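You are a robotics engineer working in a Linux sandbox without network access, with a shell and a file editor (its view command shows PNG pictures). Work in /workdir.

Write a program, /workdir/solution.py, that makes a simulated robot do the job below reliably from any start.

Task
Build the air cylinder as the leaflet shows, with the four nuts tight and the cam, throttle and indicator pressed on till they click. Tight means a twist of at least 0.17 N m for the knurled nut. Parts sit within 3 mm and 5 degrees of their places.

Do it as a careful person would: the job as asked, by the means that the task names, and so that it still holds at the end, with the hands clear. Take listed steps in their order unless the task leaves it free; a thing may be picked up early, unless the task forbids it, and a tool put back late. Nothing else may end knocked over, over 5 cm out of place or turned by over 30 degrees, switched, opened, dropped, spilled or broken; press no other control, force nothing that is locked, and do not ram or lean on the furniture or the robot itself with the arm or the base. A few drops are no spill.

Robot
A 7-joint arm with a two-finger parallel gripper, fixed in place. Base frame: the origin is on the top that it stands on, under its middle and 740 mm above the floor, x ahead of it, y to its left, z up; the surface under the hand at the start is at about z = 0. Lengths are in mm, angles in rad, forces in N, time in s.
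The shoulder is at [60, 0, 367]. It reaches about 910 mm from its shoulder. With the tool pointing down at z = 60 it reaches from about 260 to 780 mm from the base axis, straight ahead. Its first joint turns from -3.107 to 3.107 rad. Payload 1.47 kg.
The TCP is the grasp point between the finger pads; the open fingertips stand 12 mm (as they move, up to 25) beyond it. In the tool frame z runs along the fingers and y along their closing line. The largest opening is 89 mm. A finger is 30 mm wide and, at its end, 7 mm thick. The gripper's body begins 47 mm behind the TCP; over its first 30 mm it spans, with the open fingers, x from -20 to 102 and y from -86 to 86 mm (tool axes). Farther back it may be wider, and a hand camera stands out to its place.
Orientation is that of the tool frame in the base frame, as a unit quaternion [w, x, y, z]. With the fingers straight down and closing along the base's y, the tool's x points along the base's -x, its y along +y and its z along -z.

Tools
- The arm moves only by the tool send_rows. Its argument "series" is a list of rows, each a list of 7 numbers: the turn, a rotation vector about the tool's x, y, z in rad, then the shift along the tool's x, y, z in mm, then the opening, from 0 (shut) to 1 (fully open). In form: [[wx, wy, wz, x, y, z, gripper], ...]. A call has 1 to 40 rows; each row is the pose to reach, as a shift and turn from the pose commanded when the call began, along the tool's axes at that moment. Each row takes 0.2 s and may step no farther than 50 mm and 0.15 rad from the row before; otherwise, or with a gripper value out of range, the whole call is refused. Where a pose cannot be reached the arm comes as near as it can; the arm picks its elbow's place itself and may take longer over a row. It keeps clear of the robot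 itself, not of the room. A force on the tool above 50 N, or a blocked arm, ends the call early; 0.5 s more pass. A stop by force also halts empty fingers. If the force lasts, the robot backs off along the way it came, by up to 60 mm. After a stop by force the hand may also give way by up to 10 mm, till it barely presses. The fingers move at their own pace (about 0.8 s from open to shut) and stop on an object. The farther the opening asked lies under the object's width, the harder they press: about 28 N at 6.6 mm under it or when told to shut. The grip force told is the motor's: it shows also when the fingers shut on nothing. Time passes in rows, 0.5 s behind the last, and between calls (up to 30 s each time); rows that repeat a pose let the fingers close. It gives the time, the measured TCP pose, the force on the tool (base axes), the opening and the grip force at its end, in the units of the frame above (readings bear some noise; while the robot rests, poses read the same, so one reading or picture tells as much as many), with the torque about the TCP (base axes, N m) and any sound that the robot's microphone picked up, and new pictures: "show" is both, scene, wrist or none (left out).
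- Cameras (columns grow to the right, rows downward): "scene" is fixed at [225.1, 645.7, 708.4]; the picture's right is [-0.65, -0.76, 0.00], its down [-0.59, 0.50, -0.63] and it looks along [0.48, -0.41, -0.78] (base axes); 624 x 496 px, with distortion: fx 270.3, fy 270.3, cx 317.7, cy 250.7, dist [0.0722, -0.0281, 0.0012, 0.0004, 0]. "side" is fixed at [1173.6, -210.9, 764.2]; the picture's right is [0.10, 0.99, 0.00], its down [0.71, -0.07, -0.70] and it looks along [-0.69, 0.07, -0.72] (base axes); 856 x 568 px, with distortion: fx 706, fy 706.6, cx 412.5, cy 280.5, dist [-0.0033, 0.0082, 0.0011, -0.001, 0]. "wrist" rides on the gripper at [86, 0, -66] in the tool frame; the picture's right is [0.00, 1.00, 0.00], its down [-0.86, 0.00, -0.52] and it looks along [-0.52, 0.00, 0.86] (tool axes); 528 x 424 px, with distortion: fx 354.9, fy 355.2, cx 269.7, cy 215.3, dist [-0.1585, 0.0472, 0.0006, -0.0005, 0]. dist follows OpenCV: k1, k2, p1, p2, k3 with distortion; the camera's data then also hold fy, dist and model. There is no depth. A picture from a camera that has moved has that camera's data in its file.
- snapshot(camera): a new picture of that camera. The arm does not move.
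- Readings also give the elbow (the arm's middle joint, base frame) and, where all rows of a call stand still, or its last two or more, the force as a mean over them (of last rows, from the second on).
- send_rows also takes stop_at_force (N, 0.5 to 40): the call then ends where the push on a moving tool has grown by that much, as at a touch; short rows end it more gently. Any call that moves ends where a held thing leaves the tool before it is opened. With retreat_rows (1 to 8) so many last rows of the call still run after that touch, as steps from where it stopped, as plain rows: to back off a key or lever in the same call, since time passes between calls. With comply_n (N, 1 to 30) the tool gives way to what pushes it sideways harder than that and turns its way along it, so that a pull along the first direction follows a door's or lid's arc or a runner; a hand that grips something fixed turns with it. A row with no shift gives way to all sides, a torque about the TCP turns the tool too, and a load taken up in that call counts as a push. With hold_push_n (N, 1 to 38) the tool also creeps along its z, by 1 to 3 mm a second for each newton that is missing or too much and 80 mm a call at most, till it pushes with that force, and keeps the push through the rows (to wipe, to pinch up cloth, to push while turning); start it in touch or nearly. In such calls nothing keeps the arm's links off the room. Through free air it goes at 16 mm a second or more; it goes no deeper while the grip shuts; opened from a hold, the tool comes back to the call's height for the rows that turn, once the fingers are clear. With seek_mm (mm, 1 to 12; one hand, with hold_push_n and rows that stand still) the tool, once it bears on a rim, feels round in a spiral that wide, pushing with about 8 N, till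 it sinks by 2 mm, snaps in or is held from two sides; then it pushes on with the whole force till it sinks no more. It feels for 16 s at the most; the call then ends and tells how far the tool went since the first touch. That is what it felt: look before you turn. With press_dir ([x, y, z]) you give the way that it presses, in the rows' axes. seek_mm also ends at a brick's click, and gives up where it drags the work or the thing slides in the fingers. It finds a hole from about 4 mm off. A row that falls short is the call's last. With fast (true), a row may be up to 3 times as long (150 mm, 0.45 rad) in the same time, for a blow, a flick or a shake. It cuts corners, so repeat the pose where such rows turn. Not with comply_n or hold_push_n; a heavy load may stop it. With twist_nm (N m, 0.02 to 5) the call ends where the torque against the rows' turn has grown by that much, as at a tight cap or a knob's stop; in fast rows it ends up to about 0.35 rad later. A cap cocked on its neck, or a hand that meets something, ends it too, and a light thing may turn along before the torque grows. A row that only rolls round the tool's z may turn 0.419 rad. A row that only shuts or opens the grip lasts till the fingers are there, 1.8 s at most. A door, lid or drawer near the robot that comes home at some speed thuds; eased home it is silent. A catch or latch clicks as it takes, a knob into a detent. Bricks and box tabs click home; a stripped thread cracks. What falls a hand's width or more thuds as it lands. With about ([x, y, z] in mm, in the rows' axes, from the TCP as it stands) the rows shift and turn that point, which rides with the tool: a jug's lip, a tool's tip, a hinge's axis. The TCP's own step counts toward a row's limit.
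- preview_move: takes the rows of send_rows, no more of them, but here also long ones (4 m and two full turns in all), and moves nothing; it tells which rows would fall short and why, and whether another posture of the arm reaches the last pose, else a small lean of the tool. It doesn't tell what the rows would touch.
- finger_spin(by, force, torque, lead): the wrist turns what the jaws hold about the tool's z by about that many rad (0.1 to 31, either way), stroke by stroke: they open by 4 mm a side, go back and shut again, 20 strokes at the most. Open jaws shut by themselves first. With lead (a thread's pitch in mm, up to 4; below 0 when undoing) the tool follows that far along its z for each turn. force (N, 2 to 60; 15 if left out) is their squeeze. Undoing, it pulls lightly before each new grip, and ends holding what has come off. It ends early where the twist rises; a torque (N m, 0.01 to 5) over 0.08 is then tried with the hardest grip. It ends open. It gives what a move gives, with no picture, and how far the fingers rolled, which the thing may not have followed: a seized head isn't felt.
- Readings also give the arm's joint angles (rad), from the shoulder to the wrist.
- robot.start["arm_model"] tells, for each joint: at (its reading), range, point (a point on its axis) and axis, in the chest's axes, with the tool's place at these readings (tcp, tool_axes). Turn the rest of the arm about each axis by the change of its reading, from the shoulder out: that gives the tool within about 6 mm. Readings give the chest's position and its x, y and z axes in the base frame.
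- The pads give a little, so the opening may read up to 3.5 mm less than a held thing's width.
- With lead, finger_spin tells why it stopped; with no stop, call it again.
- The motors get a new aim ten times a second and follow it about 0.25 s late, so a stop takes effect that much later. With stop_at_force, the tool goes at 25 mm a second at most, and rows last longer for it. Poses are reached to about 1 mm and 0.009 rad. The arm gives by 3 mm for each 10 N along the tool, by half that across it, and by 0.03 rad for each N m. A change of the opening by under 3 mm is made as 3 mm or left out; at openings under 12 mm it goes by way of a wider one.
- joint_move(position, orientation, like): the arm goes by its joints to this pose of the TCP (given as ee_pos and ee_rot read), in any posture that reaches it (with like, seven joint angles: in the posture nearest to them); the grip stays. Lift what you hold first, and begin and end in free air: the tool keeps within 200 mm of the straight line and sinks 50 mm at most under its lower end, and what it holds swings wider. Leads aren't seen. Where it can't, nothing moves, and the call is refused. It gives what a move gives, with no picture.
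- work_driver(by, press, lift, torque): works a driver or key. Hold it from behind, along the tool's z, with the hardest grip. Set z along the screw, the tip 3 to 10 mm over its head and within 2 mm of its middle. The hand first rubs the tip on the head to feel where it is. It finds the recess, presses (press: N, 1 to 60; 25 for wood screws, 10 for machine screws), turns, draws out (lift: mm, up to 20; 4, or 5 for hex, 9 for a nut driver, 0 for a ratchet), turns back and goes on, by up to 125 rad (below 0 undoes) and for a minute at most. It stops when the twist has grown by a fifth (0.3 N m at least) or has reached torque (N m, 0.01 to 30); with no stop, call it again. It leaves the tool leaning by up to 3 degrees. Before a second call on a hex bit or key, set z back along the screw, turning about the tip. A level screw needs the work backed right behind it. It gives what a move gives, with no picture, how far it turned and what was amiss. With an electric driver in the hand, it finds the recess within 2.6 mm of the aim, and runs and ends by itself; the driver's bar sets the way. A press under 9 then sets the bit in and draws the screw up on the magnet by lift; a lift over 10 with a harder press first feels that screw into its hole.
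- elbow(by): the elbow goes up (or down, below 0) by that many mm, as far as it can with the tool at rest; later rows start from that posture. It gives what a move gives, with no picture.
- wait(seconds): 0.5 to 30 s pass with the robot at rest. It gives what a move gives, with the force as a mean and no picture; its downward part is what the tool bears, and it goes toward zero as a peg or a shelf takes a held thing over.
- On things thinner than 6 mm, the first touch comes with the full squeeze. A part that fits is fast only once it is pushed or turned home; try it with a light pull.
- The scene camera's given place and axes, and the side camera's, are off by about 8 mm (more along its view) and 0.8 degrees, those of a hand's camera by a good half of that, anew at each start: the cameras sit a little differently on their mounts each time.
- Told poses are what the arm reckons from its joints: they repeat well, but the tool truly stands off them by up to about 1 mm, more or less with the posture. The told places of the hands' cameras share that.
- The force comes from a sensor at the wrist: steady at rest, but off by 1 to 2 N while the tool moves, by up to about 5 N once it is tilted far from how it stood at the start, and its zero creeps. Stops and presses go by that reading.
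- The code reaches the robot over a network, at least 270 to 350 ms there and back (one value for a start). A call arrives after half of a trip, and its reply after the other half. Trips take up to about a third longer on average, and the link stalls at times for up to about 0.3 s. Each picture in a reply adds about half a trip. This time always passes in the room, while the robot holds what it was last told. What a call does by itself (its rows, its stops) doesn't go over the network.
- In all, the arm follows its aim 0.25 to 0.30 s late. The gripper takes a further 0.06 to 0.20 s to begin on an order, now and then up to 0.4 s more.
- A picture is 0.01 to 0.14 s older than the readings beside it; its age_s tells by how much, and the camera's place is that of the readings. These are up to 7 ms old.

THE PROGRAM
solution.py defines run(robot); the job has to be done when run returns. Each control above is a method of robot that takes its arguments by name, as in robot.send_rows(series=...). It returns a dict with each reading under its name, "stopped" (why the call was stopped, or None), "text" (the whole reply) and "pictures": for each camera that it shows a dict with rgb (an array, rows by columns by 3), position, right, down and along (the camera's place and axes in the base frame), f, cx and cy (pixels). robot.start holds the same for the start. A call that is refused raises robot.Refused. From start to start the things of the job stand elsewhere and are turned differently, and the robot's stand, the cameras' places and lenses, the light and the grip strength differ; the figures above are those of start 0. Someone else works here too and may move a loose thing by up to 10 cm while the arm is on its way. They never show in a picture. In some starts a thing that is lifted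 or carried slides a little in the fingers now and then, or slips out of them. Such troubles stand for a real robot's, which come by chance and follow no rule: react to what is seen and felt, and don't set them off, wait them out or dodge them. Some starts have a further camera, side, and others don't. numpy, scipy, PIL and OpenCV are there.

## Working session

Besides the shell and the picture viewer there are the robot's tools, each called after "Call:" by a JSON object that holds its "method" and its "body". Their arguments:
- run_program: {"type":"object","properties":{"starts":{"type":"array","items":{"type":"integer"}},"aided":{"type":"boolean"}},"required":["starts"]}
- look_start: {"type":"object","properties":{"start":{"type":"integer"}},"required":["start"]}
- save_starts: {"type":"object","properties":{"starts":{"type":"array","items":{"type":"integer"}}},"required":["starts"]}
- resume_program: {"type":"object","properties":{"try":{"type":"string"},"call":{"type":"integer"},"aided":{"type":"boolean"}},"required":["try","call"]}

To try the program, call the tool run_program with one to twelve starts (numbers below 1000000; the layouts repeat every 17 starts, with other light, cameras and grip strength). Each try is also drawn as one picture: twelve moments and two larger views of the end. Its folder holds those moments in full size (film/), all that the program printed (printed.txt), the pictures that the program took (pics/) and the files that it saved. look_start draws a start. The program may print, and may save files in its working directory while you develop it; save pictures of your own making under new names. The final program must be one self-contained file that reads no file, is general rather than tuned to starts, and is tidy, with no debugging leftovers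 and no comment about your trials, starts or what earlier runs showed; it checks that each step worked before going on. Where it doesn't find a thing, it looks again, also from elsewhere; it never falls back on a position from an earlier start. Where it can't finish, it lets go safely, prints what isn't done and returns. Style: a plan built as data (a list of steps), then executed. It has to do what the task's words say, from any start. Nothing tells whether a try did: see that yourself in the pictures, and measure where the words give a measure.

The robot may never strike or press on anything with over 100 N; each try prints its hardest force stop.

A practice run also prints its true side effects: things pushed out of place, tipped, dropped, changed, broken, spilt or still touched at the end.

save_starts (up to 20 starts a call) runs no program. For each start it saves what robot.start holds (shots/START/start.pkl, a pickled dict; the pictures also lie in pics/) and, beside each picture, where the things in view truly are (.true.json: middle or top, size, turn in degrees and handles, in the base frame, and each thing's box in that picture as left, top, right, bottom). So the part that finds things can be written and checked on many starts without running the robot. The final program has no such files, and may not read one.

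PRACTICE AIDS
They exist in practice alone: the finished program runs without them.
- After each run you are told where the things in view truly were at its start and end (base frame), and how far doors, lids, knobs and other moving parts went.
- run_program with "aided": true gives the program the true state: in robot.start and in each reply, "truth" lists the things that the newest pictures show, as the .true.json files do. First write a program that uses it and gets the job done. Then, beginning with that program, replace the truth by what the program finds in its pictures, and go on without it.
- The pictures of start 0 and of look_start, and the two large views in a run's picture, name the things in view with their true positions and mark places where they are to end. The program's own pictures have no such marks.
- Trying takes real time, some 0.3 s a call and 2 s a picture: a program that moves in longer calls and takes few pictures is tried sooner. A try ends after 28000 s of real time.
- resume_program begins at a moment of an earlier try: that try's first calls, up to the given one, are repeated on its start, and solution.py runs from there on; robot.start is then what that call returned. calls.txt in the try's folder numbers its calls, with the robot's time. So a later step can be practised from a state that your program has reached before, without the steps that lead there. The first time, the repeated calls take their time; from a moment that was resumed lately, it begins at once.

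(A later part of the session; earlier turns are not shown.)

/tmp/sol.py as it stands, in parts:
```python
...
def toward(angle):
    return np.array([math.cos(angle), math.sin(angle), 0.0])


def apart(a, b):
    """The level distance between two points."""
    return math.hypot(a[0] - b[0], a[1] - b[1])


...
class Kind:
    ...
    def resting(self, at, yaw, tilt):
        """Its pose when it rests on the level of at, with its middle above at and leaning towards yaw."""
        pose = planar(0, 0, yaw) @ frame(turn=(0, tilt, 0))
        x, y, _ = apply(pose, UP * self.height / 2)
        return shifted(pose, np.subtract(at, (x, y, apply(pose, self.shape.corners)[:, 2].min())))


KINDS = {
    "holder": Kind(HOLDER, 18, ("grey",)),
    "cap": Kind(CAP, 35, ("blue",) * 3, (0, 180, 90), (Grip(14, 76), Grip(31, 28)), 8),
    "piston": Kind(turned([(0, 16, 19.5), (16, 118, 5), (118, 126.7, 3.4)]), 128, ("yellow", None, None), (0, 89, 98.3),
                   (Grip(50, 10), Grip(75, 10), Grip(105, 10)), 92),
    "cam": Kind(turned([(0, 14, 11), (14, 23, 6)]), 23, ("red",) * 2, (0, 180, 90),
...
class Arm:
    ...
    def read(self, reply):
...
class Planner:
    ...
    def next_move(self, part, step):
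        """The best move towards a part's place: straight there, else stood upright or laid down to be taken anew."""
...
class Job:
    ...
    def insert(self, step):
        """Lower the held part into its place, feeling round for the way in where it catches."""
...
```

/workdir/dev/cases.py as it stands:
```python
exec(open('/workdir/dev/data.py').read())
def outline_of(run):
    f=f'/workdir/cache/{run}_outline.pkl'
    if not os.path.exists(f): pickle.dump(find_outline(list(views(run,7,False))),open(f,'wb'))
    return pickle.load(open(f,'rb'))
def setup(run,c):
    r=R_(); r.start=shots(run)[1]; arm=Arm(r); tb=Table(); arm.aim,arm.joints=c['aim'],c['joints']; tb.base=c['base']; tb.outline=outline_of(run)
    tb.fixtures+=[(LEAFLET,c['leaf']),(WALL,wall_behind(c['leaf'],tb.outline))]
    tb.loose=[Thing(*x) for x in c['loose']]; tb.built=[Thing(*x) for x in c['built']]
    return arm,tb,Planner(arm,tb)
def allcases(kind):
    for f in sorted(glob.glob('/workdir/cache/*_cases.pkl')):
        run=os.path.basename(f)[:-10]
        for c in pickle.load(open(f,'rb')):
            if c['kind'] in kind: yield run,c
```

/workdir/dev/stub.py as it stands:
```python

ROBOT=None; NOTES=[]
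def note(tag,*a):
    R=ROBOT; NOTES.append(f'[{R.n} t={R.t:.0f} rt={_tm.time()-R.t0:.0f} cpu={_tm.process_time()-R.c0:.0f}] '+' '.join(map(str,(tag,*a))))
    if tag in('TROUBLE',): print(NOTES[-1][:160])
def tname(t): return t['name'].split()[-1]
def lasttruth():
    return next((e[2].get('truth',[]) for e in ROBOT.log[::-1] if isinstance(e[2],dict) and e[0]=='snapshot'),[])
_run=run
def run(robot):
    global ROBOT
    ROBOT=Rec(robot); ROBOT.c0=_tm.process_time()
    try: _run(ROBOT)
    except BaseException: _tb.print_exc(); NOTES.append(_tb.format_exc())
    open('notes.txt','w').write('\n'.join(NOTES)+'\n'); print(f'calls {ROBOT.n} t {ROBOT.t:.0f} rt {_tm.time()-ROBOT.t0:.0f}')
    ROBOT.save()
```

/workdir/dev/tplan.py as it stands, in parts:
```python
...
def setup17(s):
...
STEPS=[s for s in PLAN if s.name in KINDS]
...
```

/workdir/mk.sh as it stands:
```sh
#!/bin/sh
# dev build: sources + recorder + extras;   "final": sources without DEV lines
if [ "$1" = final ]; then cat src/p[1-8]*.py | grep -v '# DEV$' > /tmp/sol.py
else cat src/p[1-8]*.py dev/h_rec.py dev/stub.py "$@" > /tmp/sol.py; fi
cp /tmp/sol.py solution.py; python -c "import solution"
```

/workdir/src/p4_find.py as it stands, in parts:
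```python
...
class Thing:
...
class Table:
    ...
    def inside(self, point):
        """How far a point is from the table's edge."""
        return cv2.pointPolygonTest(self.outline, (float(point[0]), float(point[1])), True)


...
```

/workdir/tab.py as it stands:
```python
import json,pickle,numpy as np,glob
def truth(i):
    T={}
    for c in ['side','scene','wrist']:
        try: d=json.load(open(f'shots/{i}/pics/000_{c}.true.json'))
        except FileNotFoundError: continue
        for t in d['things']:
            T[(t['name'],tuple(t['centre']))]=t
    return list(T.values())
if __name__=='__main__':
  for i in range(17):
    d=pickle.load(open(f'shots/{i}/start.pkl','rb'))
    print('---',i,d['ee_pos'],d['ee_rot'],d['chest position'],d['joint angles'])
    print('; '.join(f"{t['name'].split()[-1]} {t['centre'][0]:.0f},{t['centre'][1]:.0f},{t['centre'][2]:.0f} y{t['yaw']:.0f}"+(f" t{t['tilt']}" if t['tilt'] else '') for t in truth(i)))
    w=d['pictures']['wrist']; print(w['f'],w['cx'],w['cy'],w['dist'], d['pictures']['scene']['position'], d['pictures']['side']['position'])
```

```bash
cd /workdir; grep -v stroke runs/035_start300/notes.txt | cut -c1-230 | head -150
```

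```text
[18 t=34 rt=25 cpu=2] leaflet 1.5288933515548706 Fit(x=array([22.87, -0.59, -0.02]), match=0.2498790021902456, count=626)
[18 t=34 rt=25 cpu=3] fixtures 0.5292954021439129
[28 t=55 rt=44 cpu=7] calib 5 Fit(x=array([-4.25,  3.13,  4.8 ,  0.  ,  0.  ,  0.  ,  1.31, -2.75, -0.  ]), match=0.4260598969871511, count=4514)
[28 t=55 rt=48 cpu=10] stock holder [(array([251., 163.,   9.]), array([1.23, 0.82, 0.8 , 4.  ]))]
[28 t=55 rt=50 cpu=12] stock cap [(array([796., 293.,  17.]), array([1.18, 0.9 , 0.51, 6.  ]))]
[28 t=55 rt=51 cpu=13] stock piston [(array([800.,  50.,  64.]), array([1.19, 0.9 , 0.52, 6.  ]))]
[28 t=55 rt=51 cpu=14] stock cam [(array([138., 250.,  11.]), array([1.05, 0.74, 0.6 , 4.  ]))]
[28 t=55 rt=51 cpu=14] stock sleeve [(array([734., 399.,  10.]), array([1.02, 0.75, 0.48, 5.  ]))]
[28 t=55 rt=52 cpu=15] stock barrel [(array([430., 351.,  35.]), array([1.19, 0.92, 0.5 , 6.  ]))]
[28 t=55 rt=53 cpu=15] stock indicator [(array([303., 388.,   8.]), array([0.96, 0.72, 0.44, 5.  ]))]
[28 t=55 rt=59 cpu=21] stock throttle [(array([397., 227.,   9.]), array([1.06, 0.78, 0.51, 5.  ]))]
[28 t=55 rt=59 cpu=22] stock bush [(array([504., 113.,  12.]), array([1.16, 0.9 , 0.47, 8.  ]))]
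[28 t=55 rt=60 cpu=23] stock spring [(array([669.,  49.,  20.]), array([1.09, 0.87, 0.4 , 5.  ]))]
[28 t=55 rt=63 cpu=25] stock nut [(array([449., 230.,   8.]), array([1.1 , 0.74, 0.67, 9.  ])), (array([172., 186.,   8.]), array([1.08, 0.72, 0.71, 4.  ])), (array([192., 365.,   8.]), array([0.95, 0.58, 0.73, 3.  ])), (array([43
[28 t=55 rt=63 cpu=25] DONE survey: table None
[30 t=82 rt=73 cpu=25] move barrel [510.41   0.76  71.25   0.     0.  ] [614.94   0.47 101.25  -0.21   0.  ] True
[32 t=86 rt=76 cpu=25] spot barrel [-0.26  0.44  0.  ] 0.0 1.51 True
[35 t=93 rt=81 cpu=26] spot barrel [ 0.56 -0.25 -0.  ] 0.0 0.26 False
[35 t=93 rt=81 cpu=26] not taken  62.7
[44 t=106 rt=94 cpu=29] examined barrel [381.62 340.85  35.  ] [0.86 0.65 0.61 1.  ] [(array([381.36, 340.87,  35.  ]), 0.0, array([1.06, 0.78, 0.58, 3.  ]))]
[46 t=114 rt=97 cpu=29] move barrel [468.39   0.81  71.25   0.     0.  ] [614.94   0.47 101.25  -0.21   0.  ] True
[48 t=118 rt=100 cpu=30] spot barrel [-0.2  -0.02 -0.  ] 0.0 1.37 True
[51 t=126 rt=105 cpu=30] spot barrel [-0.1   0.07  0.  ] 0.0 1.35 True
[52 t=128 rt=107 cpu=30] H [-0.86  0.   72.  ] [ 0.    0.   71.25] 45.9
[55 t=131 rt=111 cpu=30] held Fit(x=array([-0.29,  0.08,  0.1 , -0.01]), match=0.5047763188680013, count=144) Fit(x=array([-0.09,  0.01, -0.12, -0.01]), match=0.502932972378201, count=144) 0.6
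[58 t=142 rt=119 cpu=30] held Fit(x=array([-0.72, -0.23,  0.79,  0.  ]), match=0.557678643588362, count=145) Fit(x=array([-0.16, -0.1 ,  0.4 ,  0.01]), match=0.42571984397040474, count=144) 0.8
[58 t=142 rt=119 cpu=30] base Fit(x=array([-0.84, -0.04,  0.  ]), match=0.601877192015289, count=279)
[60 t=146 rt=123 cpu=30] probe [ 0.42  0.04 30.2 ] [-0.4  0.4  0.5]
[63 t=149 rt=125 cpu=31] base Fit(x=array([-0.12,  0.02,  0.  ]), match=0.5130276279595062, count=393)
[63 t=149 rt=125 cpu=31] seated barrel Fit(x=array([-0.03, -0.09, -0.63]), match=0.5932387831788626, count=161)
[63 t=149 rt=125 cpu=31] DONE set in: barrel None
[63 t=149 rt=126 cpu=31] move piston [735.38   0.07  61.31   0.     0.52] [673.47   0.18  61.31   0.     0.52] False
[65 t=153 rt=130 cpu=31] spot piston [-0.83  0.48  0.  ] 0.0 1.38 True
[68 t=161 rt=137 cpu=32] spot piston [-1.2  -0.09 -0.  ] 0.0 1.54 True
[69 t=163 rt=139 cpu=32] H [-25.56   0.    55.34] [-25.     0.    56.36] 10.1
[72 t=166 rt=143 cpu=32] held Fit(x=array([-0.06, -0.1 , -0.02,  0.  ]), match=0.7485777248035778, count=44) Fit(x=array([ 0.02, -0.11, -0.7 ,  0.  ]), match=0.7272727272727273, count=44) 2.0
[77 t=178 rt=156 cpu=32] move piston [679.73   0.18 117.05  -0.     0.  ] [613.99   0.47 152.05  -0.2    0.  ] True
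[79 t=180 rt=158 cpu=32] spot piston [ 0.63  0.17 -0.  ] 0.0 1.38 True
[82 t=186 rt=164 cpu=32] spot piston [-0.17 -0.27 -0.  ] 0.0 1.45 True
[83 t=189 rt=165 cpu=32] H [ -1.03   0.   117.1 ] [  0.     0.   117.05] 10.1
[86 t=191 rt=170 cpu=33] held Fit(x=array([-0.06, -0.11, -0.04, -0.  ]), match=0.5991222043580646, count=158) Fit(x=array([ 0.01, -0.13, -0.11, -0.  ]), match=0.6025706423988825, count=158) 0.6
[89 t=199 rt=182 cpu=33] held Fit(x=array([-0.18, -0.04,  0.03, -0.01]), match=0.5988417704393909, count=157) Fit(x=array([-0.03, -0.02, -0.1 , -0.01]), match=0.5795020814154558, count=157) 1.0
[89 t=199 rt=182 cpu=33] base Fit(x=array([-0.19, -0.07, -0.  ]), match=0.5635831986350575, count=435)
[91 t=210 rt=194 cpu=33] probe [ 0.41  0.8  35.2 ] [-0.3  0.7  0.7]
[94 t=213 rt=197 cpu=33] base Fit(x=array([ 0.34,  0.18, -0.  ]), match=0.5428524213967864, count=388)
[94 t=213 rt=197 cpu=33] seated piston Fit(x=array([1.18, 0.62, 1.04]), match=0.532363294889141, count=179)
[94 t=213 rt=197 cpu=33] DONE set in: piston None
[94 t=213 rt=198 cpu=34] move sleeve [782.55   0.53  31.19   0.     0.39] [529.36   0.66  31.19   0.     0.39] False
[96 t=216 rt=201 cpu=34] spot sleeve [-0.46  0.56  0.  ] 0.0 1.2 True
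[99 t=226 rt=208 cpu=34] spot sleeve [-0.2  -0.36  0.  ] 0.0 1.63 True
[100 t=228 rt=209 cpu=34] H [-11.96   0.    29.03] [-11.34   0.    29.06] 19.6
[103 t=231 rt=212 cpu=34] held Fit(x=array([ 0.04, -0.07,  0.45, -0.01]), match=0.7685789885344328, count=54) Fit(x=array([-0.07, -0.05,  0.73, -0.01]), match=0.754629863392223, count=55) 0.7
[108 t=243 rt=222 cpu=34] move sleeve [529.66   0.66  32.19   0.     0.  ] [614.16   0.47 129.19  -0.21   0.  ] True
[110 t=245 rt=224 cpu=35] spot sleeve [ 0.52 -0.07  0.  ] 0.0 1.35 True
[113 t=254 rt=230 cpu=35] spot sleeve [-0.39  0.09 -0.  ] 0.0 1.69 True
[114 t=257 rt=231 cpu=35] H [-0.93  0.   32.3 ] [ 0.    0.   32.19] 19.6
[117 t=260 rt=234 cpu=35] held Fit(x=array([-0.25, -0.12,  0.47, -0.01]), match=0.6540329247190241, count=57) Fit(x=array([-0.06, -0.14,  0.35, -0.  ]), match=0.600769979911938, count=57) 0.8
[120 t=265 rt=239 cpu=35] held Fit(x=array([-0.05, -0.09,  0.33, -0.  ]), match=0.46551724137931033, count=58) Fit(x=array([-0.04, -0.09,  0.35, -0.  ]), match=0.4827586206896552, count=58) 0.8
[120 t=265 rt=239 cpu=35] base Fit(x=array([-0.5 , -0.11, -0.  ]), match=0.5641293598310596, count=394)
[122 t=275 rt=252 cpu=35] probe [-0.11 -0.04 94.8 ] [-0.2  0.9  0.2]
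[125 t=279 rt=257 cpu=35] base Fit(x=array([0.2 , 0.06, 0.  ]), match=0.5588873397032026, count=403)
[125 t=279 rt=257 cpu=35] seated sleeve Fit(x=array([ 0.28,  0.07, -1.38]), match=0.7261723888163664, count=49)
[125 t=279 rt=257 cpu=35] DONE set in: sleeve None
[125 t=279 rt=257 cpu=35] move spring [611.46   0.08  49.46   0.     0.  ] [613.85   0.47 128.46  -0.21   0.  ] True
[127 t=282 rt=260 cpu=36] spot spring [-3.32 -2.79 -0.  ] 0.0 1.31 True
[130 t=290 rt=266 cpu=36] spot spring [-0.23  0.16 -0.  ] 0.0 1.41 True
[131 t=293 rt=268 cpu=36] H [-0.37  0.   50.6 ] [ 0.    0.   50.46] 35.3
[134 t=296 rt=272 cpu=36] held Fit(x=array([-0.48,  0.59,  0.16, -0.  ]), match=0.3770609888537177, count=116) Fit(x=array([ 0.08,  0.04, -0.44, -0.02]), match=0.46145366321910514, count=110) 1.1
[137 t=303 rt=278 cpu=36] held Fit(x=array([-0.24, -0.43, -0.02, -0.01]), match=0.4571576505093961, count=111) Fit(x=array([ 0.02, -0.54, -0.4 , -0.01]), match=0.492178014806799, count=111) 1.9
[137 t=303 rt=279 cpu=36] base Fit(x=array([ 0.62,  0.18, -0.  ]), match=0.5610620876611103, count=434)
[140 t=315 rt=290 cpu=36] probe [-0.41  0.27 76.2 ] [-0.3  1.   0.1]
[143 t=319 rt=293 cpu=36] base Fit(x=array([-0.64, -0.09,  0.  ]), match=0.5796440069092388, count=413)
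[143 t=319 rt=293 cpu=36] seated spring Fit(x=array([ 0.68,  0.44, -0.29]), match=0.5456598544942921, count=116)
[143 t=319 rt=293 cpu=36] DONE set in: spring None
[143 t=319 rt=293 cpu=37] move cap [790.75   0.38  24.91  -0.12   0.65] [678.72   0.18  24.91   0.     0.65] False
[145 t=322 rt=297 cpu=37] spot cap [0.69 0.11 0.  ] 0.0 1.44 True
[148 t=331 rt=303 cpu=38] spot cap [-1.16  0.35 -0.  ] 0.0 1.44 True
[149 t=334 rt=306 cpu=38] H [-14.92   0.    19.56] [-14.15   0.    20.54] 75.9
[152 t=337 rt=310 cpu=38] held Fit(x=array([ 0.21, -0.28,  1.05, -0.01]), match=0.5055303071674547, count=152) Fit(x=array([ 0.16, -0.29,  1.25, -0.01]), match=0.5045893052045036, count=153) 2.1
[157 t=348 rt=320 cpu=38] move cap [678.94   0.18  24.93   0.     0.  ] [613.84   0.47 119.93  -0.21   0.  ] True
[159 t=351 rt=323 cpu=38] spot cap [ 1.49 -0.16 -0.  ] 0.0 1.72 True
[162 t=360 rt=329 cpu=39] spot cap [-0.65  0.42 -0.  ] 0.0 1.44 True
[163 t=363 rt=331 cpu=39] H [-0.15  0.   24.7 ] [ 0.    0.   24.93] 75.9
[166 t=366 rt=334 cpu=39] held Fit(x=array([-0.49, -0.09,  0.36,  0.  ]), match=0.6332715241805367, count=230) Fit(x=array([-0.34, -0.06,  0.33,  0.  ]), match=0.6429960831351902, count=230) 0.6
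[169 t=372 rt=341 cpu=39] held Fit(x=array([-0.53, -0.03,  0.44,  0.01]), match=0.5145229837168818, count=230) Fit(x=array([ 0.03, -0.14,  0.05,  0.01]), match=0.47726231450619905, count=230) 0.7
[169 t=372 rt=341 cpu=39] base Fit(x=array([-0.17, -0.09,  0.  ]), match=0.5570113993136683, count=321)
[171 t=382 rt=349 cpu=39] probe [-0.12  0.01 95.3 ] [-0.1  0.4 -1.3]
[174 t=386 rt=352 cpu=39] base Fit(x=array([-0.05, -0.24, -0.  ]), match=0.5701801980188651, count=258)
[174 t=386 rt=352 cpu=39] seated cap Fit(x=array([-0.3 , -0.2 , -1.16]), match=0.6777695208364188, count=211)
[174 t=386 rt=352 cpu=39] DONE set in: cap None
[174 t=386 rt=352 cpu=39] move nut [451.81   0.53  32.16   0.     0.  ] [592.84   0.52 152.16  -0.26   0.  ] True
[176 t=389 rt=354 cpu=40] spot nut [-0.6   0.58 -0.  ] 0.0 1.39 True
[179 t=398 rt=360 cpu=40] spot nut [-1.29 -0.64  0.  ] 0.0 1.53 True
[180 t=400 rt=362 cpu=40] H [-1.72  0.   32.1 ] [ 0.    0.   32.16] 21.6
[183 t=403 rt=365 cpu=40] held Fit(x=array([ 0.08, -0.33,  0.31,  0.  ]), match=0.4727965572424102, count=57) Fit(x=array([-0.04, -0.36,  0.58,  0.01]), match=0.49242899710671945, count=57) 1.7
[186 t=410 rt=371 cpu=40] held Fit(x=array([-0.01,  0.36,  0.22, -0.01]), match=0.5613239429615162, count=54) Fit(x=array([-0.01,  0.33,  0.56,  0.02]), match=0.5266976697104317, count=56) 1.8
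[186 t=410 rt=371 cpu=40] base Fit(x=array([-0.06,  0.41, -0.  ]), match=0.5287634608257248, count=166)
[188 t=414 rt=375 cpu=40] probe [-28.56  27.85 120.1 ] [0.2 0.3 0.2]
[221 t=494 rt=467 cpu=41] base Fit(x=array([-0.84, -0.05,  0.  ]), match=0.5647254766419877, count=172)
[221 t=494 rt=467 cpu=41] seated nut Fit(x=array([-0.22, -0.84, -1.01]), match=0.6872602568732368, count=72)
[221 t=494 rt=467 cpu=41] DONE screw on: nut None
[221 t=494 rt=467 cpu=41] move nut [559.85   0.84  32.16   0.     0.  ] [635.26   0.42 152.16  -0.15   0.  ] True
[223 t=496 rt=469 cpu=42] spot nut [-2.52  1.2  -0.  ] 0.0 1.52 True
[226 t=505 rt=474 cpu=42] spot nut [-0.24 -0.32  0.  ] 0.0 1.44 True
[227 t=508 rt=475 cpu=42] H [-0.73  0.   32.5 ] [ 0.    0.   32.16] 22.1
[230 t=510 rt=478 cpu=42] held Fit(x=array([-0.07, -0.02,  0.29, -0.01]), match=0.44614836147853304, count=56) Fit(x=array([-0.02, -0.03,  0.58,  0.03]), match=0.4599847464725889, count=58) 1.6
[233 t=519 rt=486 cpu=42] held Fit(x=array([0.12, 0.32, 0.3 , 0.01]), match=0.4637049588290128, count=55) Fit(x=array([-0.02, -0.16,  0.55,  0.03]), match=0.4281172752380371, count=60) 1.6
[233 t=519 rt=486 cpu=42] base Fit(x=array([ 0.61, -0.1 ,  0.01]), match=0.44510335098078224, count=324)
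[235 t=522 rt=490 cpu=42] probe [ 27.83 -27.79 125.  ] [-0.4  0.4  0.8]
[236 t=524 rt=493 cpu=42] push [ 29.04 -27.34 125.  ] [0.  0.6 0.9]
[237 t=532 rt=507 cpu=42] seek [ 28.61 -29.46 119.19] [ 2.3 -0.3  0.4] stopped in row 5: it sank and bears again, or is held from two sides; the commanded pose is now the measured one
[270 t=612 rt=649 cpu=43] base Fit(x=array([ 0.34,  0.09, -0.  ]), match=0.4569245549558683, count=262)
[270 t=612 rt=649 cpu=43] seated nut Fit(x=array([ 0.92,  0.22, -2.02]), match=0.8472222222222222, count=72)
[270 t=612 rt=649 cpu=43] DONE screw on: nut None
[270 t=612 rt=649 cpu=43] move nut [387.67   1.22  32.16   0.     0.  ] [647.86   0.5  152.16  -0.23   0.  ] True
[272 t=619 rt=653 cpu=43] spot nut [-1.56  1.29 -0.  ] 0.0 1.55 True
[275 t=628 rt=659 cpu=44] spot nut [-0.53 -0.5   0.  ] 0.0 1.43 True
[276 t=630 rt=662 cpu=44] H [-0.38  0.   32.6 ] [ 0.    0.   32.16] 21.6
[279 t=633 rt=666 cpu=44] held Fit(x=array([ 0.38, -0.2 ,  0.47, -0.01]), match=0.5660610198974609, count=53) Fit(x=array([-0.04, -0.11,  1.17,  0.02]), match=0.6851192756935403, count=54) 2.6
[282 t=643 rt=680 cpu=44] held Fit(x=array([ 0.35, -0.  ,  0.62, -0.  ]), match=0.6402587890625, count=53) Fit(x=array([-0.04,  0.03,  1.08, -0.  ]), match=0.712823543908461, count=53) 2.1
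[282 t=643 rt=680 cpu=44] base Fit(x=array([-0.22, -0.19, -0.  ]), match=0.5608907213398054, count=204)
[284 t=646 rt=686 cpu=44] probe [ 28.14  28.32 125.7 ] [-0.4  0.6  1.1]
[285 t=648 rt=690 cpu=44] push [ 28.19  27.78 124.1 ] [-0.1  0.7  0.4]
[286 t=656 rt=705 cpu=44] seek [ 27.38  28.3  119.1 ] [-0.5  0.4  0.6] stopped in row 5: it sank and bears again, or is held from two sides; the commanded pose is now the measured one
[319 t=736 rt=835 cpu=45] base Fit(x=array([-1.25, -1.26,  0.  ]), match=0.5224489795918368, count=245)
[319 t=736 rt=835 cpu=45] seated nut Fit(x=array([-0.08,  0.83, -0.92]), match=0.6712328767123288, count=73)
[319 t=736 rt=835 cpu=45] DONE screw on: nut None
[319 t=736 rt=835 cpu=45] move nut [216.56   1.03  29.05  -0.9   -0.13] [379.79   0.78  29.05   0.    -0.13] False
[321 t=741 rt=839 cpu=46] spot nut [-1.42  1.08 -0.  ] 0.0 1.45 True
[324 t=751 rt=845 cpu=46] spot nut [-0.33  0.09  0.  ] 0.0 1.44 True
[325 t=754 rt=847 cpu=46] H [ 3.95  0.   29.03] [ 4.    0.   28.77] 22.1
[328 t=756 rt=850 cpu=46] held Fit(x=array([-0.24, -0.4 ,  0.02,  0.01]), match=0.4369494120279948, count=66) Fit(x=array([-0.04, -0.38, -0.03,  0.02]), match=0.42614852057562935, count=63) 1.3
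[333 t=769 rt=861 cpu=46] move nut [379.96   0.78  32.16   0.     0.  ] [581.34   0.43 152.16  -0.16   0.  ] True
[335 t=770 rt=863 cpu=47] spot nut [ 0.59 -0.22 -0.  ] 0.0 1.54 True
[338 t=780 rt=868 cpu=47] spot nut [-0.47 -0.04 -0.  ] 0.0 1.47 True
[339 t=783 rt=869 cpu=47] H [-0.59  0.   32.  ] [ 0.    0.   32.16] 21.6
[342 t=785 rt=872 cpu=47] held Fit(x=array([0.09, 0.14, 0.32, 0.01]), match=0.5279970708883034, count=53) Fit(x=array([-0.02,  0.11,  0.61,  0.03]), match=0.5927501254611545, count=54) 1.6
[345 t=793 rt=878 cpu=48] held Fit(x=array([ 0.07, -0.05,  0.37,  0.01]), match=0.5111379443474535, count=53) Fit(x=array([-0.04, -0.05,  0.64,  0.02]), match=0.6499850661666305, count=54) 1.5
[345 t=793 rt=878 cpu=48] base Fit(x=array([-0.41,  0.1 , -0.  ]), match=0.4388437524306036, count=226)
[347 t=797 rt=882 cpu=48] probe [-27.98 -28.08 125.3 ] [-0.1  0.2  0.8]
[348 t=798 rt=885 cpu=48] push [-28.23 -27.76 124.5 ] [0.4 0.2 0.4]
[349 t=808 rt=904 cpu=48] seek [-28.46 -27.69 118.8 ] [ 5.   2.2 -2.2] stopped in row 5: it sank and bears again, or is held from two sides; the commanded pose is now the measured one
[386 t=899 rt=1036 cpu=49] base Fit(x=array([-0.02, -0.68, -0.01]), match=0.6212852271827491, count=185)
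[386 t=899 rt=1036 cpu=49] seated nut Fit(x=array([ 0.84, -0.23, -1.45]), match=0.8207034803416631, count=73)
[386 t=899 rt=1036 cpu=49] DONE screw on: nut None
[388 t=904 rt=1039 cpu=49] base Fit(x=array([-0.51,  0.64, -0.  ]), match=0.5766668319702148, count=128)
[398 t=941 rt=1085 cpu=49] twist (-28, 28) 1.7107814320311299 the twist at the wrist rose to the torque asked for 32.8
[401 t=943 rt=1087 cpu=49] base Fit(x=array([ 0.1 , -0.05,  0.01]), match=0.5265846946022728, count=275)
[406 t=978 rt=1135 cpu=49] twist (28, -28) 0.017285992679101803 the twist at the wrist rose to the torque asked for 33.6
[409 t=986 rt=1141 cpu=49] base Fit(x=array([ 0.53, -0.14, -0.  ]), match=0.5020916997169962, count=196)
```

```bash
cd /workdir; cat dev/tplan.py | head -60; grep -l "examined" runs/02[1-7]*/notes.txt runs/03*/notes.txt 2>/dev/null | wc -l; ls runs/02[1-7]*/notes.txt runs/03*/notes.txt | wc -l; for f in runs/02[1-7]*/notes.txt runs/03*/notes.txt; do grep -B1 -A3 "not taken" $f | grep -E "^\S+ \S+ \S+ \S+ (spot|examined)" | awk -v f=$(basename $(dirname $f)) '{printf "%s %s %s %s %s %s %s | ", (NR==1?f:""), $1,$5,$6,$7,$8,$9} END{if(NR)print ""}'; done | cut -c1-200
```

```text
exec(open('/workdir/dev/cases.py').read())
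sys.path.insert(0,'/workdir')
from tab import truth
LEAF={8:(419,-250,180),12:(223,-363,135),13:(207,-513,138),16:(200,-480,135)}
OUTL={}
for run in RUNS: OUTL[int(run.split('start')[1])%17]=run
def setup17(s):
    r=R_(); r.start=pickle.load(open(f'/workdir/shots/{s}/start.pkl','rb')); arm=Arm(r); tb=Table()
    arm.aim=hand_pose((420,0,400),0); arm.joints=arm.kinematics.solve(arm.aim)
    T=truth(s); lf=LEAF.get(s)
    for t in T:
        n=t['name'].split()[-1]; x,y,_=t['centre']; yaw=math.radians(t['yaw'])
        if n=='base': tb.base=planar(x,y,yaw)@planar(0,15)
        elif n=='leaflet': lf=(x,y,t['yaw'])
        else: tb.loose.append(Thing(n,KINDS[n].resting((x,y,0),yaw,math.radians(t['tilt']))))
    L=planar(lf[0],lf[1],math.radians(lf[2]))@planar(0,-96); tb.fixtures.append((LEAFLET,L))
    if s in OUTL: tb.outline=outline_of(OUTL[s]); tb.fixtures.append((WALL,wall_behind(L,tb.outline)))
    else:
        pts=np.array([t.middle[:2] for t in tb.loose]); pts=np.vstack([pts+100*toward(a)[:2] for a in np.arange(8)*math.pi/4])
        tb.outline=cv2.convexHull(pts.astype(np.float32))
    return arm,tb,Planner(arm,tb)
def at_ease(self,plan,lack):
    for k,self.ease in enumerate(EASES):
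        found=plan(); self.used=['',' STRETCH',' ODD',' STRAIN'][k]
        if found is not None: break
    self.ease=EASY
    if found is None: raise Trouble(lack)
    return found
Planner.at_ease=at_ease
def do(arm,tb,pl,part,st):
    out=[]
    for k in range(5):
        t0=time.time()
        try: m=pl.next_move(part,st)
        except Trouble: out.append(f'FAIL at {part.middle.round()} r{arm.kinematics.polar(part.pose)[0]:.0f} tilt {tilt_of(part.pose):.2f} ({time.time()-t0:.1f}s)'); break
        a,b=arm.kinematics.polar(m.pick),arm.kinematics.polar(m.place)
        out.append(f'[r{a[0]:.0f} psi{a[3]:.1f} p{math.degrees(a[4]):.0f} w{m.width} e{np.linalg.norm(m.entry-m.pick):.0f} -> r{b[0]:.0f} psi{b[3]:.1f} p{math.degrees(b[4]):.0f}{pl.used} {time.time()-t0:.1f}s]')
        arm.aim=raised(m.place,50); arm.joints=arm.kinematics.solve(arm.aim,arm.kinematics.solve(m.place)); part.pose=m.place@m.held
        if m.final: break
        part.pose=rested(part.kind,part.pose)
    return out
STEPS=[s for s in PLAN if s.name in KINDS]
if __name__=='__main__':
  mode=sys.argv[1]
  for s in map(int,sys.argv[2:]):
    arm,tb,pl=setup17(s); print('---',s,flush=True); rng=np.random.default_rng(s)
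    for st in STEPS:
        part=min((t for t in tb.loose if t.name==st.name),key=lambda t:apart(t.middle,tb.base[:3,3])); tag=''
        if mode!='plain':
            for n in range(400):
                at=part.middle*(1,1,0)+toward(rng.uniform(0,7))*rng.uniform(50,100)
                if Terrain(tb.solids(without=part),int(part.kind.height/2+25-n/8)).height(at[None])[0]==0 and tb.inside(at)>30 and np.linalg.norm(at)<850: break
            tilt=rng.choice(part.kind.tilts) if mode=='fall' else part.kind.tilts[0]; tag=f'({tilt})'
            part.pose=part.kind.resting(at,rng.uniform(0,7),math.radians(tilt))
        out=do(arm,tb,pl,part,st)
        if len(out)>1 or ' p0 ' not in out[0]: print('  ',st.name,tag,*out,flush=True)
        part.lost=False; tb.build(part,st)
63
79
021_start155 [219 spot nut [-0.04 0.19 0. |  [228 examined nut [497.29 -12.98 8.5 |  [230 spot nut [-0.12 0.12 -0. | 
021_start158 [496 spot indicator [-0.41 0.16 -0. |  [503 examined indicator [ 429.56 -112.89 |  [507 spot indicator [ 0.02 0.36 | 
021_start159 [411 spot bush [ 0.14 0.35 |  [420 examined bush [603.7 327.86 12. |  [422 spot bush [-0.11 -0.57 -0. | 
021_start160 [118 spot cap [ 0.65 -0.58 |  [127 examined cap [ 585.71 -451.06 |  [129 spot cap [-0.24 -0.33 -0. | 
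021_start164 [440 spot bush [-0.84 0.25 0. |  [449 examined bush [490.31 173.72 12. |  [451 spot bush [ 0.07 0.01 | 
021_start168 [35 spot barrel [-2.86 0.53 0. |  [46 examined barrel [ 529.85 -542.84 |  [52 examined barrel [ 530.12 -542.53 | 
023_start170 [162 spot spring [-0.14 1.32 -0. |  [171 examined spring [ 634.37 -296.67 |  [173 spot spring [1.39 0.88 0. | 
023_start174 [174 examined sleeve [ 543.57 -530.29 |  [176 spot sleeve [-0.32 -0.02 -0. |  [188 examined sleeve [ 560.38 -529.18 |  [190 spot sleeve [-0.07 0.25 -0. |  [459 examined nut [ 523.44 -364.
023_start177 [102 spot piston [ 0.9 0.6 |  [111 examined piston [ 517.01 -346.82 |  [113 spot piston [ 1.02 0.34 |  [116 spot piston [-0.22 0.04 -0. |  [125 examined piston [ 517.64 -346.19 |  [127 sp
023_start180 [350 spot nut [-0.38 0.06 -0. |  [357 examined nut [ 312.71 -328.59 |  [391 spot nut [ 0.59 -0.07 |  [404 examined nut [ 545.86 -187.28 |  [412 examined nut [ 544.71 -192.44 |  [417 spot 
023_start186 [89 spot sleeve [ 0.35 0.36 |  [96 examined sleeve [409.43 -67.46 10. |  [98 spot sleeve [ 0.26 -0.03 |  [278 examined nut [ 396.85 -185.42 |  [282 spot nut [-0.72 0.17 -0. |  [312 examin
024_start205 [104 spot cap [ 0.62 0.56 |  [113 examined cap [356.62 237.71 17.5 |  [115 spot cap [-0.12 -0.06 -0. | 
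024_start206 [488 spot indicator [ 0.6 -0.26 |  [495 examined indicator [442.99 -39.61 8. |  [497 spot indicator [-0.42 -0.34 -0. | 
024_start208 [522 spot indicator [-0.8 -0.62 -0. |  [529 examined indicator [ 436.6 -173.53 |  [531 spot indicator [ 0.41 0.38 | 
024_start212 [415 spot bush [-0.18 0.37 0. |  [422 examined bush [566.15 -4.64 12. |  [424 spot bush [-0.13 -0.15 -0. | 
024_start217 [481 spot indicator [ 0.45 1.29 |  [490 examined indicator [420.47 -93.74 8. |  [492 spot indicator [-0.09 -0.24 -0. | 
024_start219 [35 spot barrel [-3.05 0.46 0. |  [48 examined barrel [ 478.96 -588.73 |  [54 examined piston [ 610.22 -440.21 | 
025_start225 [559 spot indicator [ 0.21 0.53 |  [566 examined indicator [ 435.17 -174.74 |  [568 spot indicator [-0.59 -0.17 -0. | 
025_start231 [233 spot nut [-0.48 -0.45 0. |  [240 examined nut [ 439.76 -148.25 |  [242 spot nut [0.74 0.34 0. |  [254 examined nut [ 438.02 -143.23 |  [256 spot nut [ 0.32 -0.08 | 
025_start233 [114 spot spring [-0.21 -0.78 -0. |  [121 examined spring [ 783.75 -224.21 |  [123 spot spring [-0.22 -0.4 -0. | 
026_start238 [126 examined sleeve [ 608.51 -217.74 |  [128 spot sleeve [-0.52 -0.24 -0. |  [265 spot nut [-0.7 -0.73 -0. |  [272 examined nut [ 521.08 -199.35 |  [274 spot nut [-0.08 -0.3 0. |  [291 s
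026_start241 [166 spot spring [-0.12 0.04 -0. |  [175 examined spring [ 550.55 -161.45 |  [177 spot spring [-0.16 0.53 -0. |  [249 spot nut [-0.13 -0.57 0. |  [256 examined nut [ 460.6 -121. |  [260 s
026_start243 [273 examined nut [ 136.7 -253.25 |  [501 spot nut [-0.71 0.26 0. |  [508 examined nut [225.65 8.82 8.5 |  [510 spot nut [ 0.53 -0.06 |  [513 spot nut [-0.02 -0.16 0. |  [520 examined nut
026_start244 [156 spot spring [0.3 0.16 0. |  [165 examined spring [754.89 331.66 20.5 |  [167 spot spring [-0.23 0.09 0. |  [553 spot nut [ 0.06 -0.46 |  [596 examined nut [428.98 195.95 18.14] |  [6
026_start245 [136 examined sleeve [ 316.29 -132.09 |  [138 spot sleeve [-0.08 -0.11 0. | 
026_start247 [95 spot sleeve [-0.34 -0.54 0. |  [102 examined sleeve [ 762.91 -181.45 |  [104 spot sleeve [-0.4 0.04 0. | 
026_start248 [255 spot nut [ 0.25 -0.31 |  [262 examined nut [ 315.4 -129.45 |  [266 spot nut [-0.16 0.22 -0. | 
026_start249 [55 spot barrel [0.14 0.25 0. |  [64 examined barrel [352.86 362.81 35. |  [68 spot barrel [ 0.12 -0.41 |  [809 examined cam [241.66 371.79 11.5 |  [813 spot cam [ 0.9 -0.49 | 
026_start252 [360 spot nut [ 1.96 -1.66 |  [369 examined nut [423.75 112.2 8.5 |  [371 spot nut [-0.64 0.39 -0. | 
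027_start255 [429 examined spring [ 553.65 -371.9 |  [443 examined spring [ 422.37 -407.76 | 
027_start256 [207 examined nut [351.72 239.35 10.9 |  [209 spot nut [-0.02 0.22 0. |  [235 examined nut [358.77 220.61 10.9 |  [237 spot nut [ 0.1 0.06 |  [440 examined nut [479.83 117.74 10.9 |  [444
027_start257 [273 examined nut [ 950.27 -491.87 |  [299 examined nut [108.37 48.42 8.5 |  [334 spot nut [ 0.5 -0.85 |  [341 examined nut [ 497.94 -418.14 |  [343 spot nut [ 0.55 0.31 |  [405 examined 
027_start258 [552 examined nut [406.65 -69.31 10.4 |  [558 examined indicator [279.68 13.18 8. | 
027_start260 [205 spot cap [-1.81 1.38 0. |  [214 examined cap [ 671.76 -326.87 |  [216 spot cap [-0.56 -0.36 -0. |  [627 spot indicator [-1.56 0.8 -0. |  [636 examined indicator [162.19 17.23 8. | 
027_start261 [35 spot barrel [0.44 0.64 0. |  [42 examined barrel [673.6 83.64 35. |  [44 spot barrel [ 0.02 -0.14 |  [441 examined nut [426.11 107.14 10.9 |  [443 spot nut [ 0.22 0.16 | 
027_start263 [502 examined nut [474.53 167.19 10.4 |  [506 spot nut [-0.25 -0.44 -0. |  [651 examined cam [388.95 176.3 11. |  [653 spot cam [ 1.03 -1.75 | 
027_start265 [107 spot sleeve [-0.37 0.15 0. |  [114 examined sleeve [ 439.7 -412.96 |  [116 spot sleeve [ 0.16 -0.04 | 
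027_start268 [579 examined nut [ 409.54 -115.16 |  [581 spot nut [-0.5 1.67 0. | 
027_start269 [122 spot spring [ 0.02 -0.38 |  [129 examined spring [773.04 101.87 17.6 |  [131 spot spring [ 0.07 0.35 | 
030_start289 [213 spot cap [-0.46 -0.15 -0. |  [222 examined cap [ 772.08 -313.38 |  [224 spot cap [ 0.1 -0.09 | 
035_start285 [35 spot barrel [-0.36 -0.07 0. |  [44 examined barrel [ 542.32 -347.93 |  [46 spot barrel [ 0.12 0.1 | 
035_start300 [35 spot barrel [ 0.56 -0.25 |  [44 examined barrel [381.62 340.85 35. |  [48 spot barrel [-0.2 -0.02 -0. | 
```

```bash
cd /workdir; cat > dev/t76.py <<'E'
exec(open('/workdir/dev/tplan.py').read().split("if __name__")[0])
import collections
rng=np.random.default_rng(0); lim={}
arm,tb,pl=setup17(0)
for st in STEPS:
    if st.name in lim: continue
    tb.loose=[]; tb.fixtures=tb.fixtures[:1]
    for r in range(900,780,-5):
        part=Thing(st.name,KINDS[st.name].resting((60+r,0,0),0.3,math.radians(KINDS[st.name].tilts[0]))); tb.loose=[part]
        try: pl.next_move(part,st); break
        except Trouble: pass
    lim[st.name]=r
print(lim)
tot=collections.Counter(); n=0; ex=[]
for s in range(17):
    arm,tb,pl=setup17(s)
    for t in tb.loose:
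        if t.name=='holder': continue
        pts=[t.middle+toward(rng.uniform(0,7))*rng.uniform(50,100) for _ in range(300)]
        pts=[p for p in pts if tb.inside(p)>20]; over=np.array([apart(p,(60,0))-lim[t.name] for p in pts]); f=(over>0).mean(); n+=1; tot[t.name]+=f; ex+=list(over[over>0])
        if f>0.03: print(s,t.name,round(apart(t.middle,(60,0))),round(f,2))
print({k:round(v/n,4) for k,v in tot.items()},sum(tot.values())/n,np.percentile(ex,[25,50,75,95]))
E
time python dev/t76.py
```

```text
Still running in the background as job /tmp/bash_jobs.1000/59341f960210 (pid 14308).
```

```bash
kill -- -$(cat /tmp/bash_jobs.1000/59341f960210/pid); cat /tmp/bash_jobs.1000/59341f960210/stdout; cd /workdir; cat > dev/t76.py <<'E'
import sys,numpy as np,collections,math
sys.path.insert(0,'/workdir')
from tab import truth
rng=np.random.default_rng(0); tot=collections.Counter(); n=0; ex=[]
for s in range(17):
    for t in truth(s):
        nm=t['name'].split()[-1]
        if nm in('holder','base','leaflet'): continue
        lim={'piston':885,'barrel':860,'cap':850}.get(nm,842); x,y,_=t['centre']
        a=rng.uniform(0,7,2000); d=rng.uniform(50,100,2000); over=np.hypot(x-60+d*np.cos(a),y+d*np.sin(a))-lim
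        f=(over>0).mean(); n+=1; tot[nm]+=f; ex+=list(over[over>0])
        if f>0.03: print(s,nm,round(math.hypot(x-60,y)),round(f,2))
print({k:round(v/n,4) for k,v in tot.items()},sum(tot.values())/n,np.percentile(ex,[25,50,75,95]))
E
timeout 60 python dev/t76.py
```

```text
0 barrel 807 0.24
2 bush 832 0.53
4 piston 804 0.05
4 sleeve 803 0.34
6 spring 820 0.48
7 cap 827 0.46
8 cap 800 0.34
9 barrel 826 0.4
9 cap 769 0.06
10 cap 773 0.07
10 bush 802 0.32
11 sleeve 784 0.25
11 cap 793 0.27
12 spring 833 0.53
14 piston 873 0.54
15 cap 792 0.21
{'barrel': np.float64(0.0029), 'piston': np.float64(0.0027), 'sleeve': np.float64(0.0026), 'spring': np.float64(0.0045), 'cap': np.float64(0.0067), 'bush': np.float64(0.0039), 'nut': np.float64(0.0), 'cam': np.float64(0.0), 'throttle': np.float64(0.0), 'indicator': np.float64(0.0)} 0.02338235294117647 [11.94849127 26.47224533 43.62762401 69.2132053 ]
```

```bash
cd /workdir; ./mk.sh final; awk 'length>120{print FILENAME": "FNR}' solution.py; grep -n "note(\|DEV\|\.info" solution.py; python -m pyflakes solution.py 2>/dev/null; diff /tmp/final_032.py solution.py; md5sum solution.py
```

```text
299a300,301
> BURNT = 248             # above this a channel no longer tells how bright it is
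> HEADROOM = 1.25         # how much brighter than the table a burnt channel is taken to be, at least
305a308
>     "pale blue": ((-9, -0.15), (-0.5, -0.04), (-1.6, 1)),
323c326,327
<         self.offsets, self.greens = [], []
---
>         self.offsets, self.casts = [], []
>         self.exposure = TABLE_GREEN[0]  # of the table's red, which is the last channel to burn out
332,335c336,342
<         if len(samples) > 400 or not self.greens:
<             self.greens.append(np.median(samples, axis=0) if len(samples) else TABLE_GREEN)
<         cast = np.median([seen / seen[1] for seen in self.greens[:12]], axis=0)
<         return View(self, picture, shifted(tool, np.median(self.offsets, axis=0)), gap, cast * self.greens[-1][1])
---
>         unburnt = samples[samples[:, 1] <= BURNT]
>         if len(samples) > 400:
>             self.exposure = np.median(samples[:, 0])
>         if len(unburnt) > max(len(samples) / 10, 200):
>             self.casts.append(np.median(unburnt / unburnt[:, :1], axis=0))
>         cast = np.median(self.casts[:12] or [TABLE_GREEN / TABLE_GREEN[0]], axis=0)
>         return View(self, picture, shifted(tool, np.median(self.offsets, axis=0)), gap, cast * self.exposure)
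353a361,371
>     def restored(self):
>         """The picture with the likely true values of its burnt channels."""
>         image, ceiling = self.image, HEADROOM * self.green[1]
>         if ceiling < BURNT:
>             return image
>         lowest = image.min(2, keepdims=True)
>         as_table = (image / self.green)[..., ::2].mean(2, keepdims=True) * self.green
>         as_other = np.where(lowest > BURNT, ceiling, np.minimum(image + 0.6 * (image - lowest), ceiling))
>         pale_green = (image[..., 1:2] > BURNT) & (lowest > 180) & (lowest < BURNT + 4)
>         return np.maximum(image, (image > BURNT) * np.where(pale_green, as_table, as_other)).astype(np.float32)
> 
356c374
<         balanced = cv2.GaussianBlur(self.image, (0, 0), 0.8) * (TABLE_GREEN / self.green)
---
>         balanced = cv2.GaussianBlur(self.restored(), (0, 0), 0.8) * (TABLE_GREEN / self.green)
369c387
<         return self.image.max(2) > 248
---
>         return (self.image.max(2) > BURNT) & ~self.shows("table")
693d710
<     tops = [view.onto(pixel, PORT_TOP)[0] for pixel in patches(view, view.shows("blue"), PORT_TOP, 9, 26)]
695,697c712,715
<     for a, b in itertools.permutations(tops, 2):
<         if abs(apart(a, b) - 44) < 6:
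<             poses.append(planar(*a[:2], heading(b - a)) @ planar(*np.negative(THROTTLE_PORT)))
---
>     for colour in ("blue", "pale blue"):
>         tops = [view.onto(pixel, PORT_TOP)[0] for pixel in patches(view, view.shows(colour), PORT_TOP, 9, 26)]
>         poses += [planar(*a[:2], heading(b - a)) @ planar(*np.negative(THROTTLE_PORT))
>                   for a, b in itertools.permutations(tops, 2) if abs(apart(a, b) - 44) < 6]
721c739
<     """The corners of the green table, or None."""
---
>     """The corners of the rectangle that most of the green table's border lies on, or None."""
724c742
<     pieces = cv2.findContours(green, cv2.RETR_EXTERNAL, cv2.CHAIN_APPROX_SIMPLE)[0]
---
>     pieces = cv2.findContours(green, cv2.RETR_EXTERNAL, cv2.CHAIN_APPROX_NONE)[0]
727c745,753
<     return (cv2.boxPoints(cv2.minAreaRect(max(pieces, key=cv2.contourArea))) * CELL + Terrain.CORNER).astype(np.float32)
---
>     pieces = [piece for piece in pieces if 4 * cv2.contourArea(piece) >= max(map(cv2.contourArea, pieces))]
>     border, boxes = np.vstack(pieces)[:, 0] * CELL + Terrain.CORNER, []
>     for yaw in np.radians(np.arange(0, 90, 0.25)):
>         axes = planar(0, 0, yaw)[:2, :2]
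>         local = border @ axes
>         (x0, y0), (x1, y1) = low, high = local.min(0), local.max(0)
>         on_edge = np.exp(-np.minimum(local - low, high - local).min(1) / (1.5 * CELL)).sum()
>         boxes.append((on_edge, np.array([(x0, y0), (x1, y0), (x1, y1), (x0, y1)]) @ axes.T))
>     return max(boxes, key=lambda one: one[0])[1].astype(np.float32)
1578c516029f4a43e8c70354b1137be8  solution.py
```

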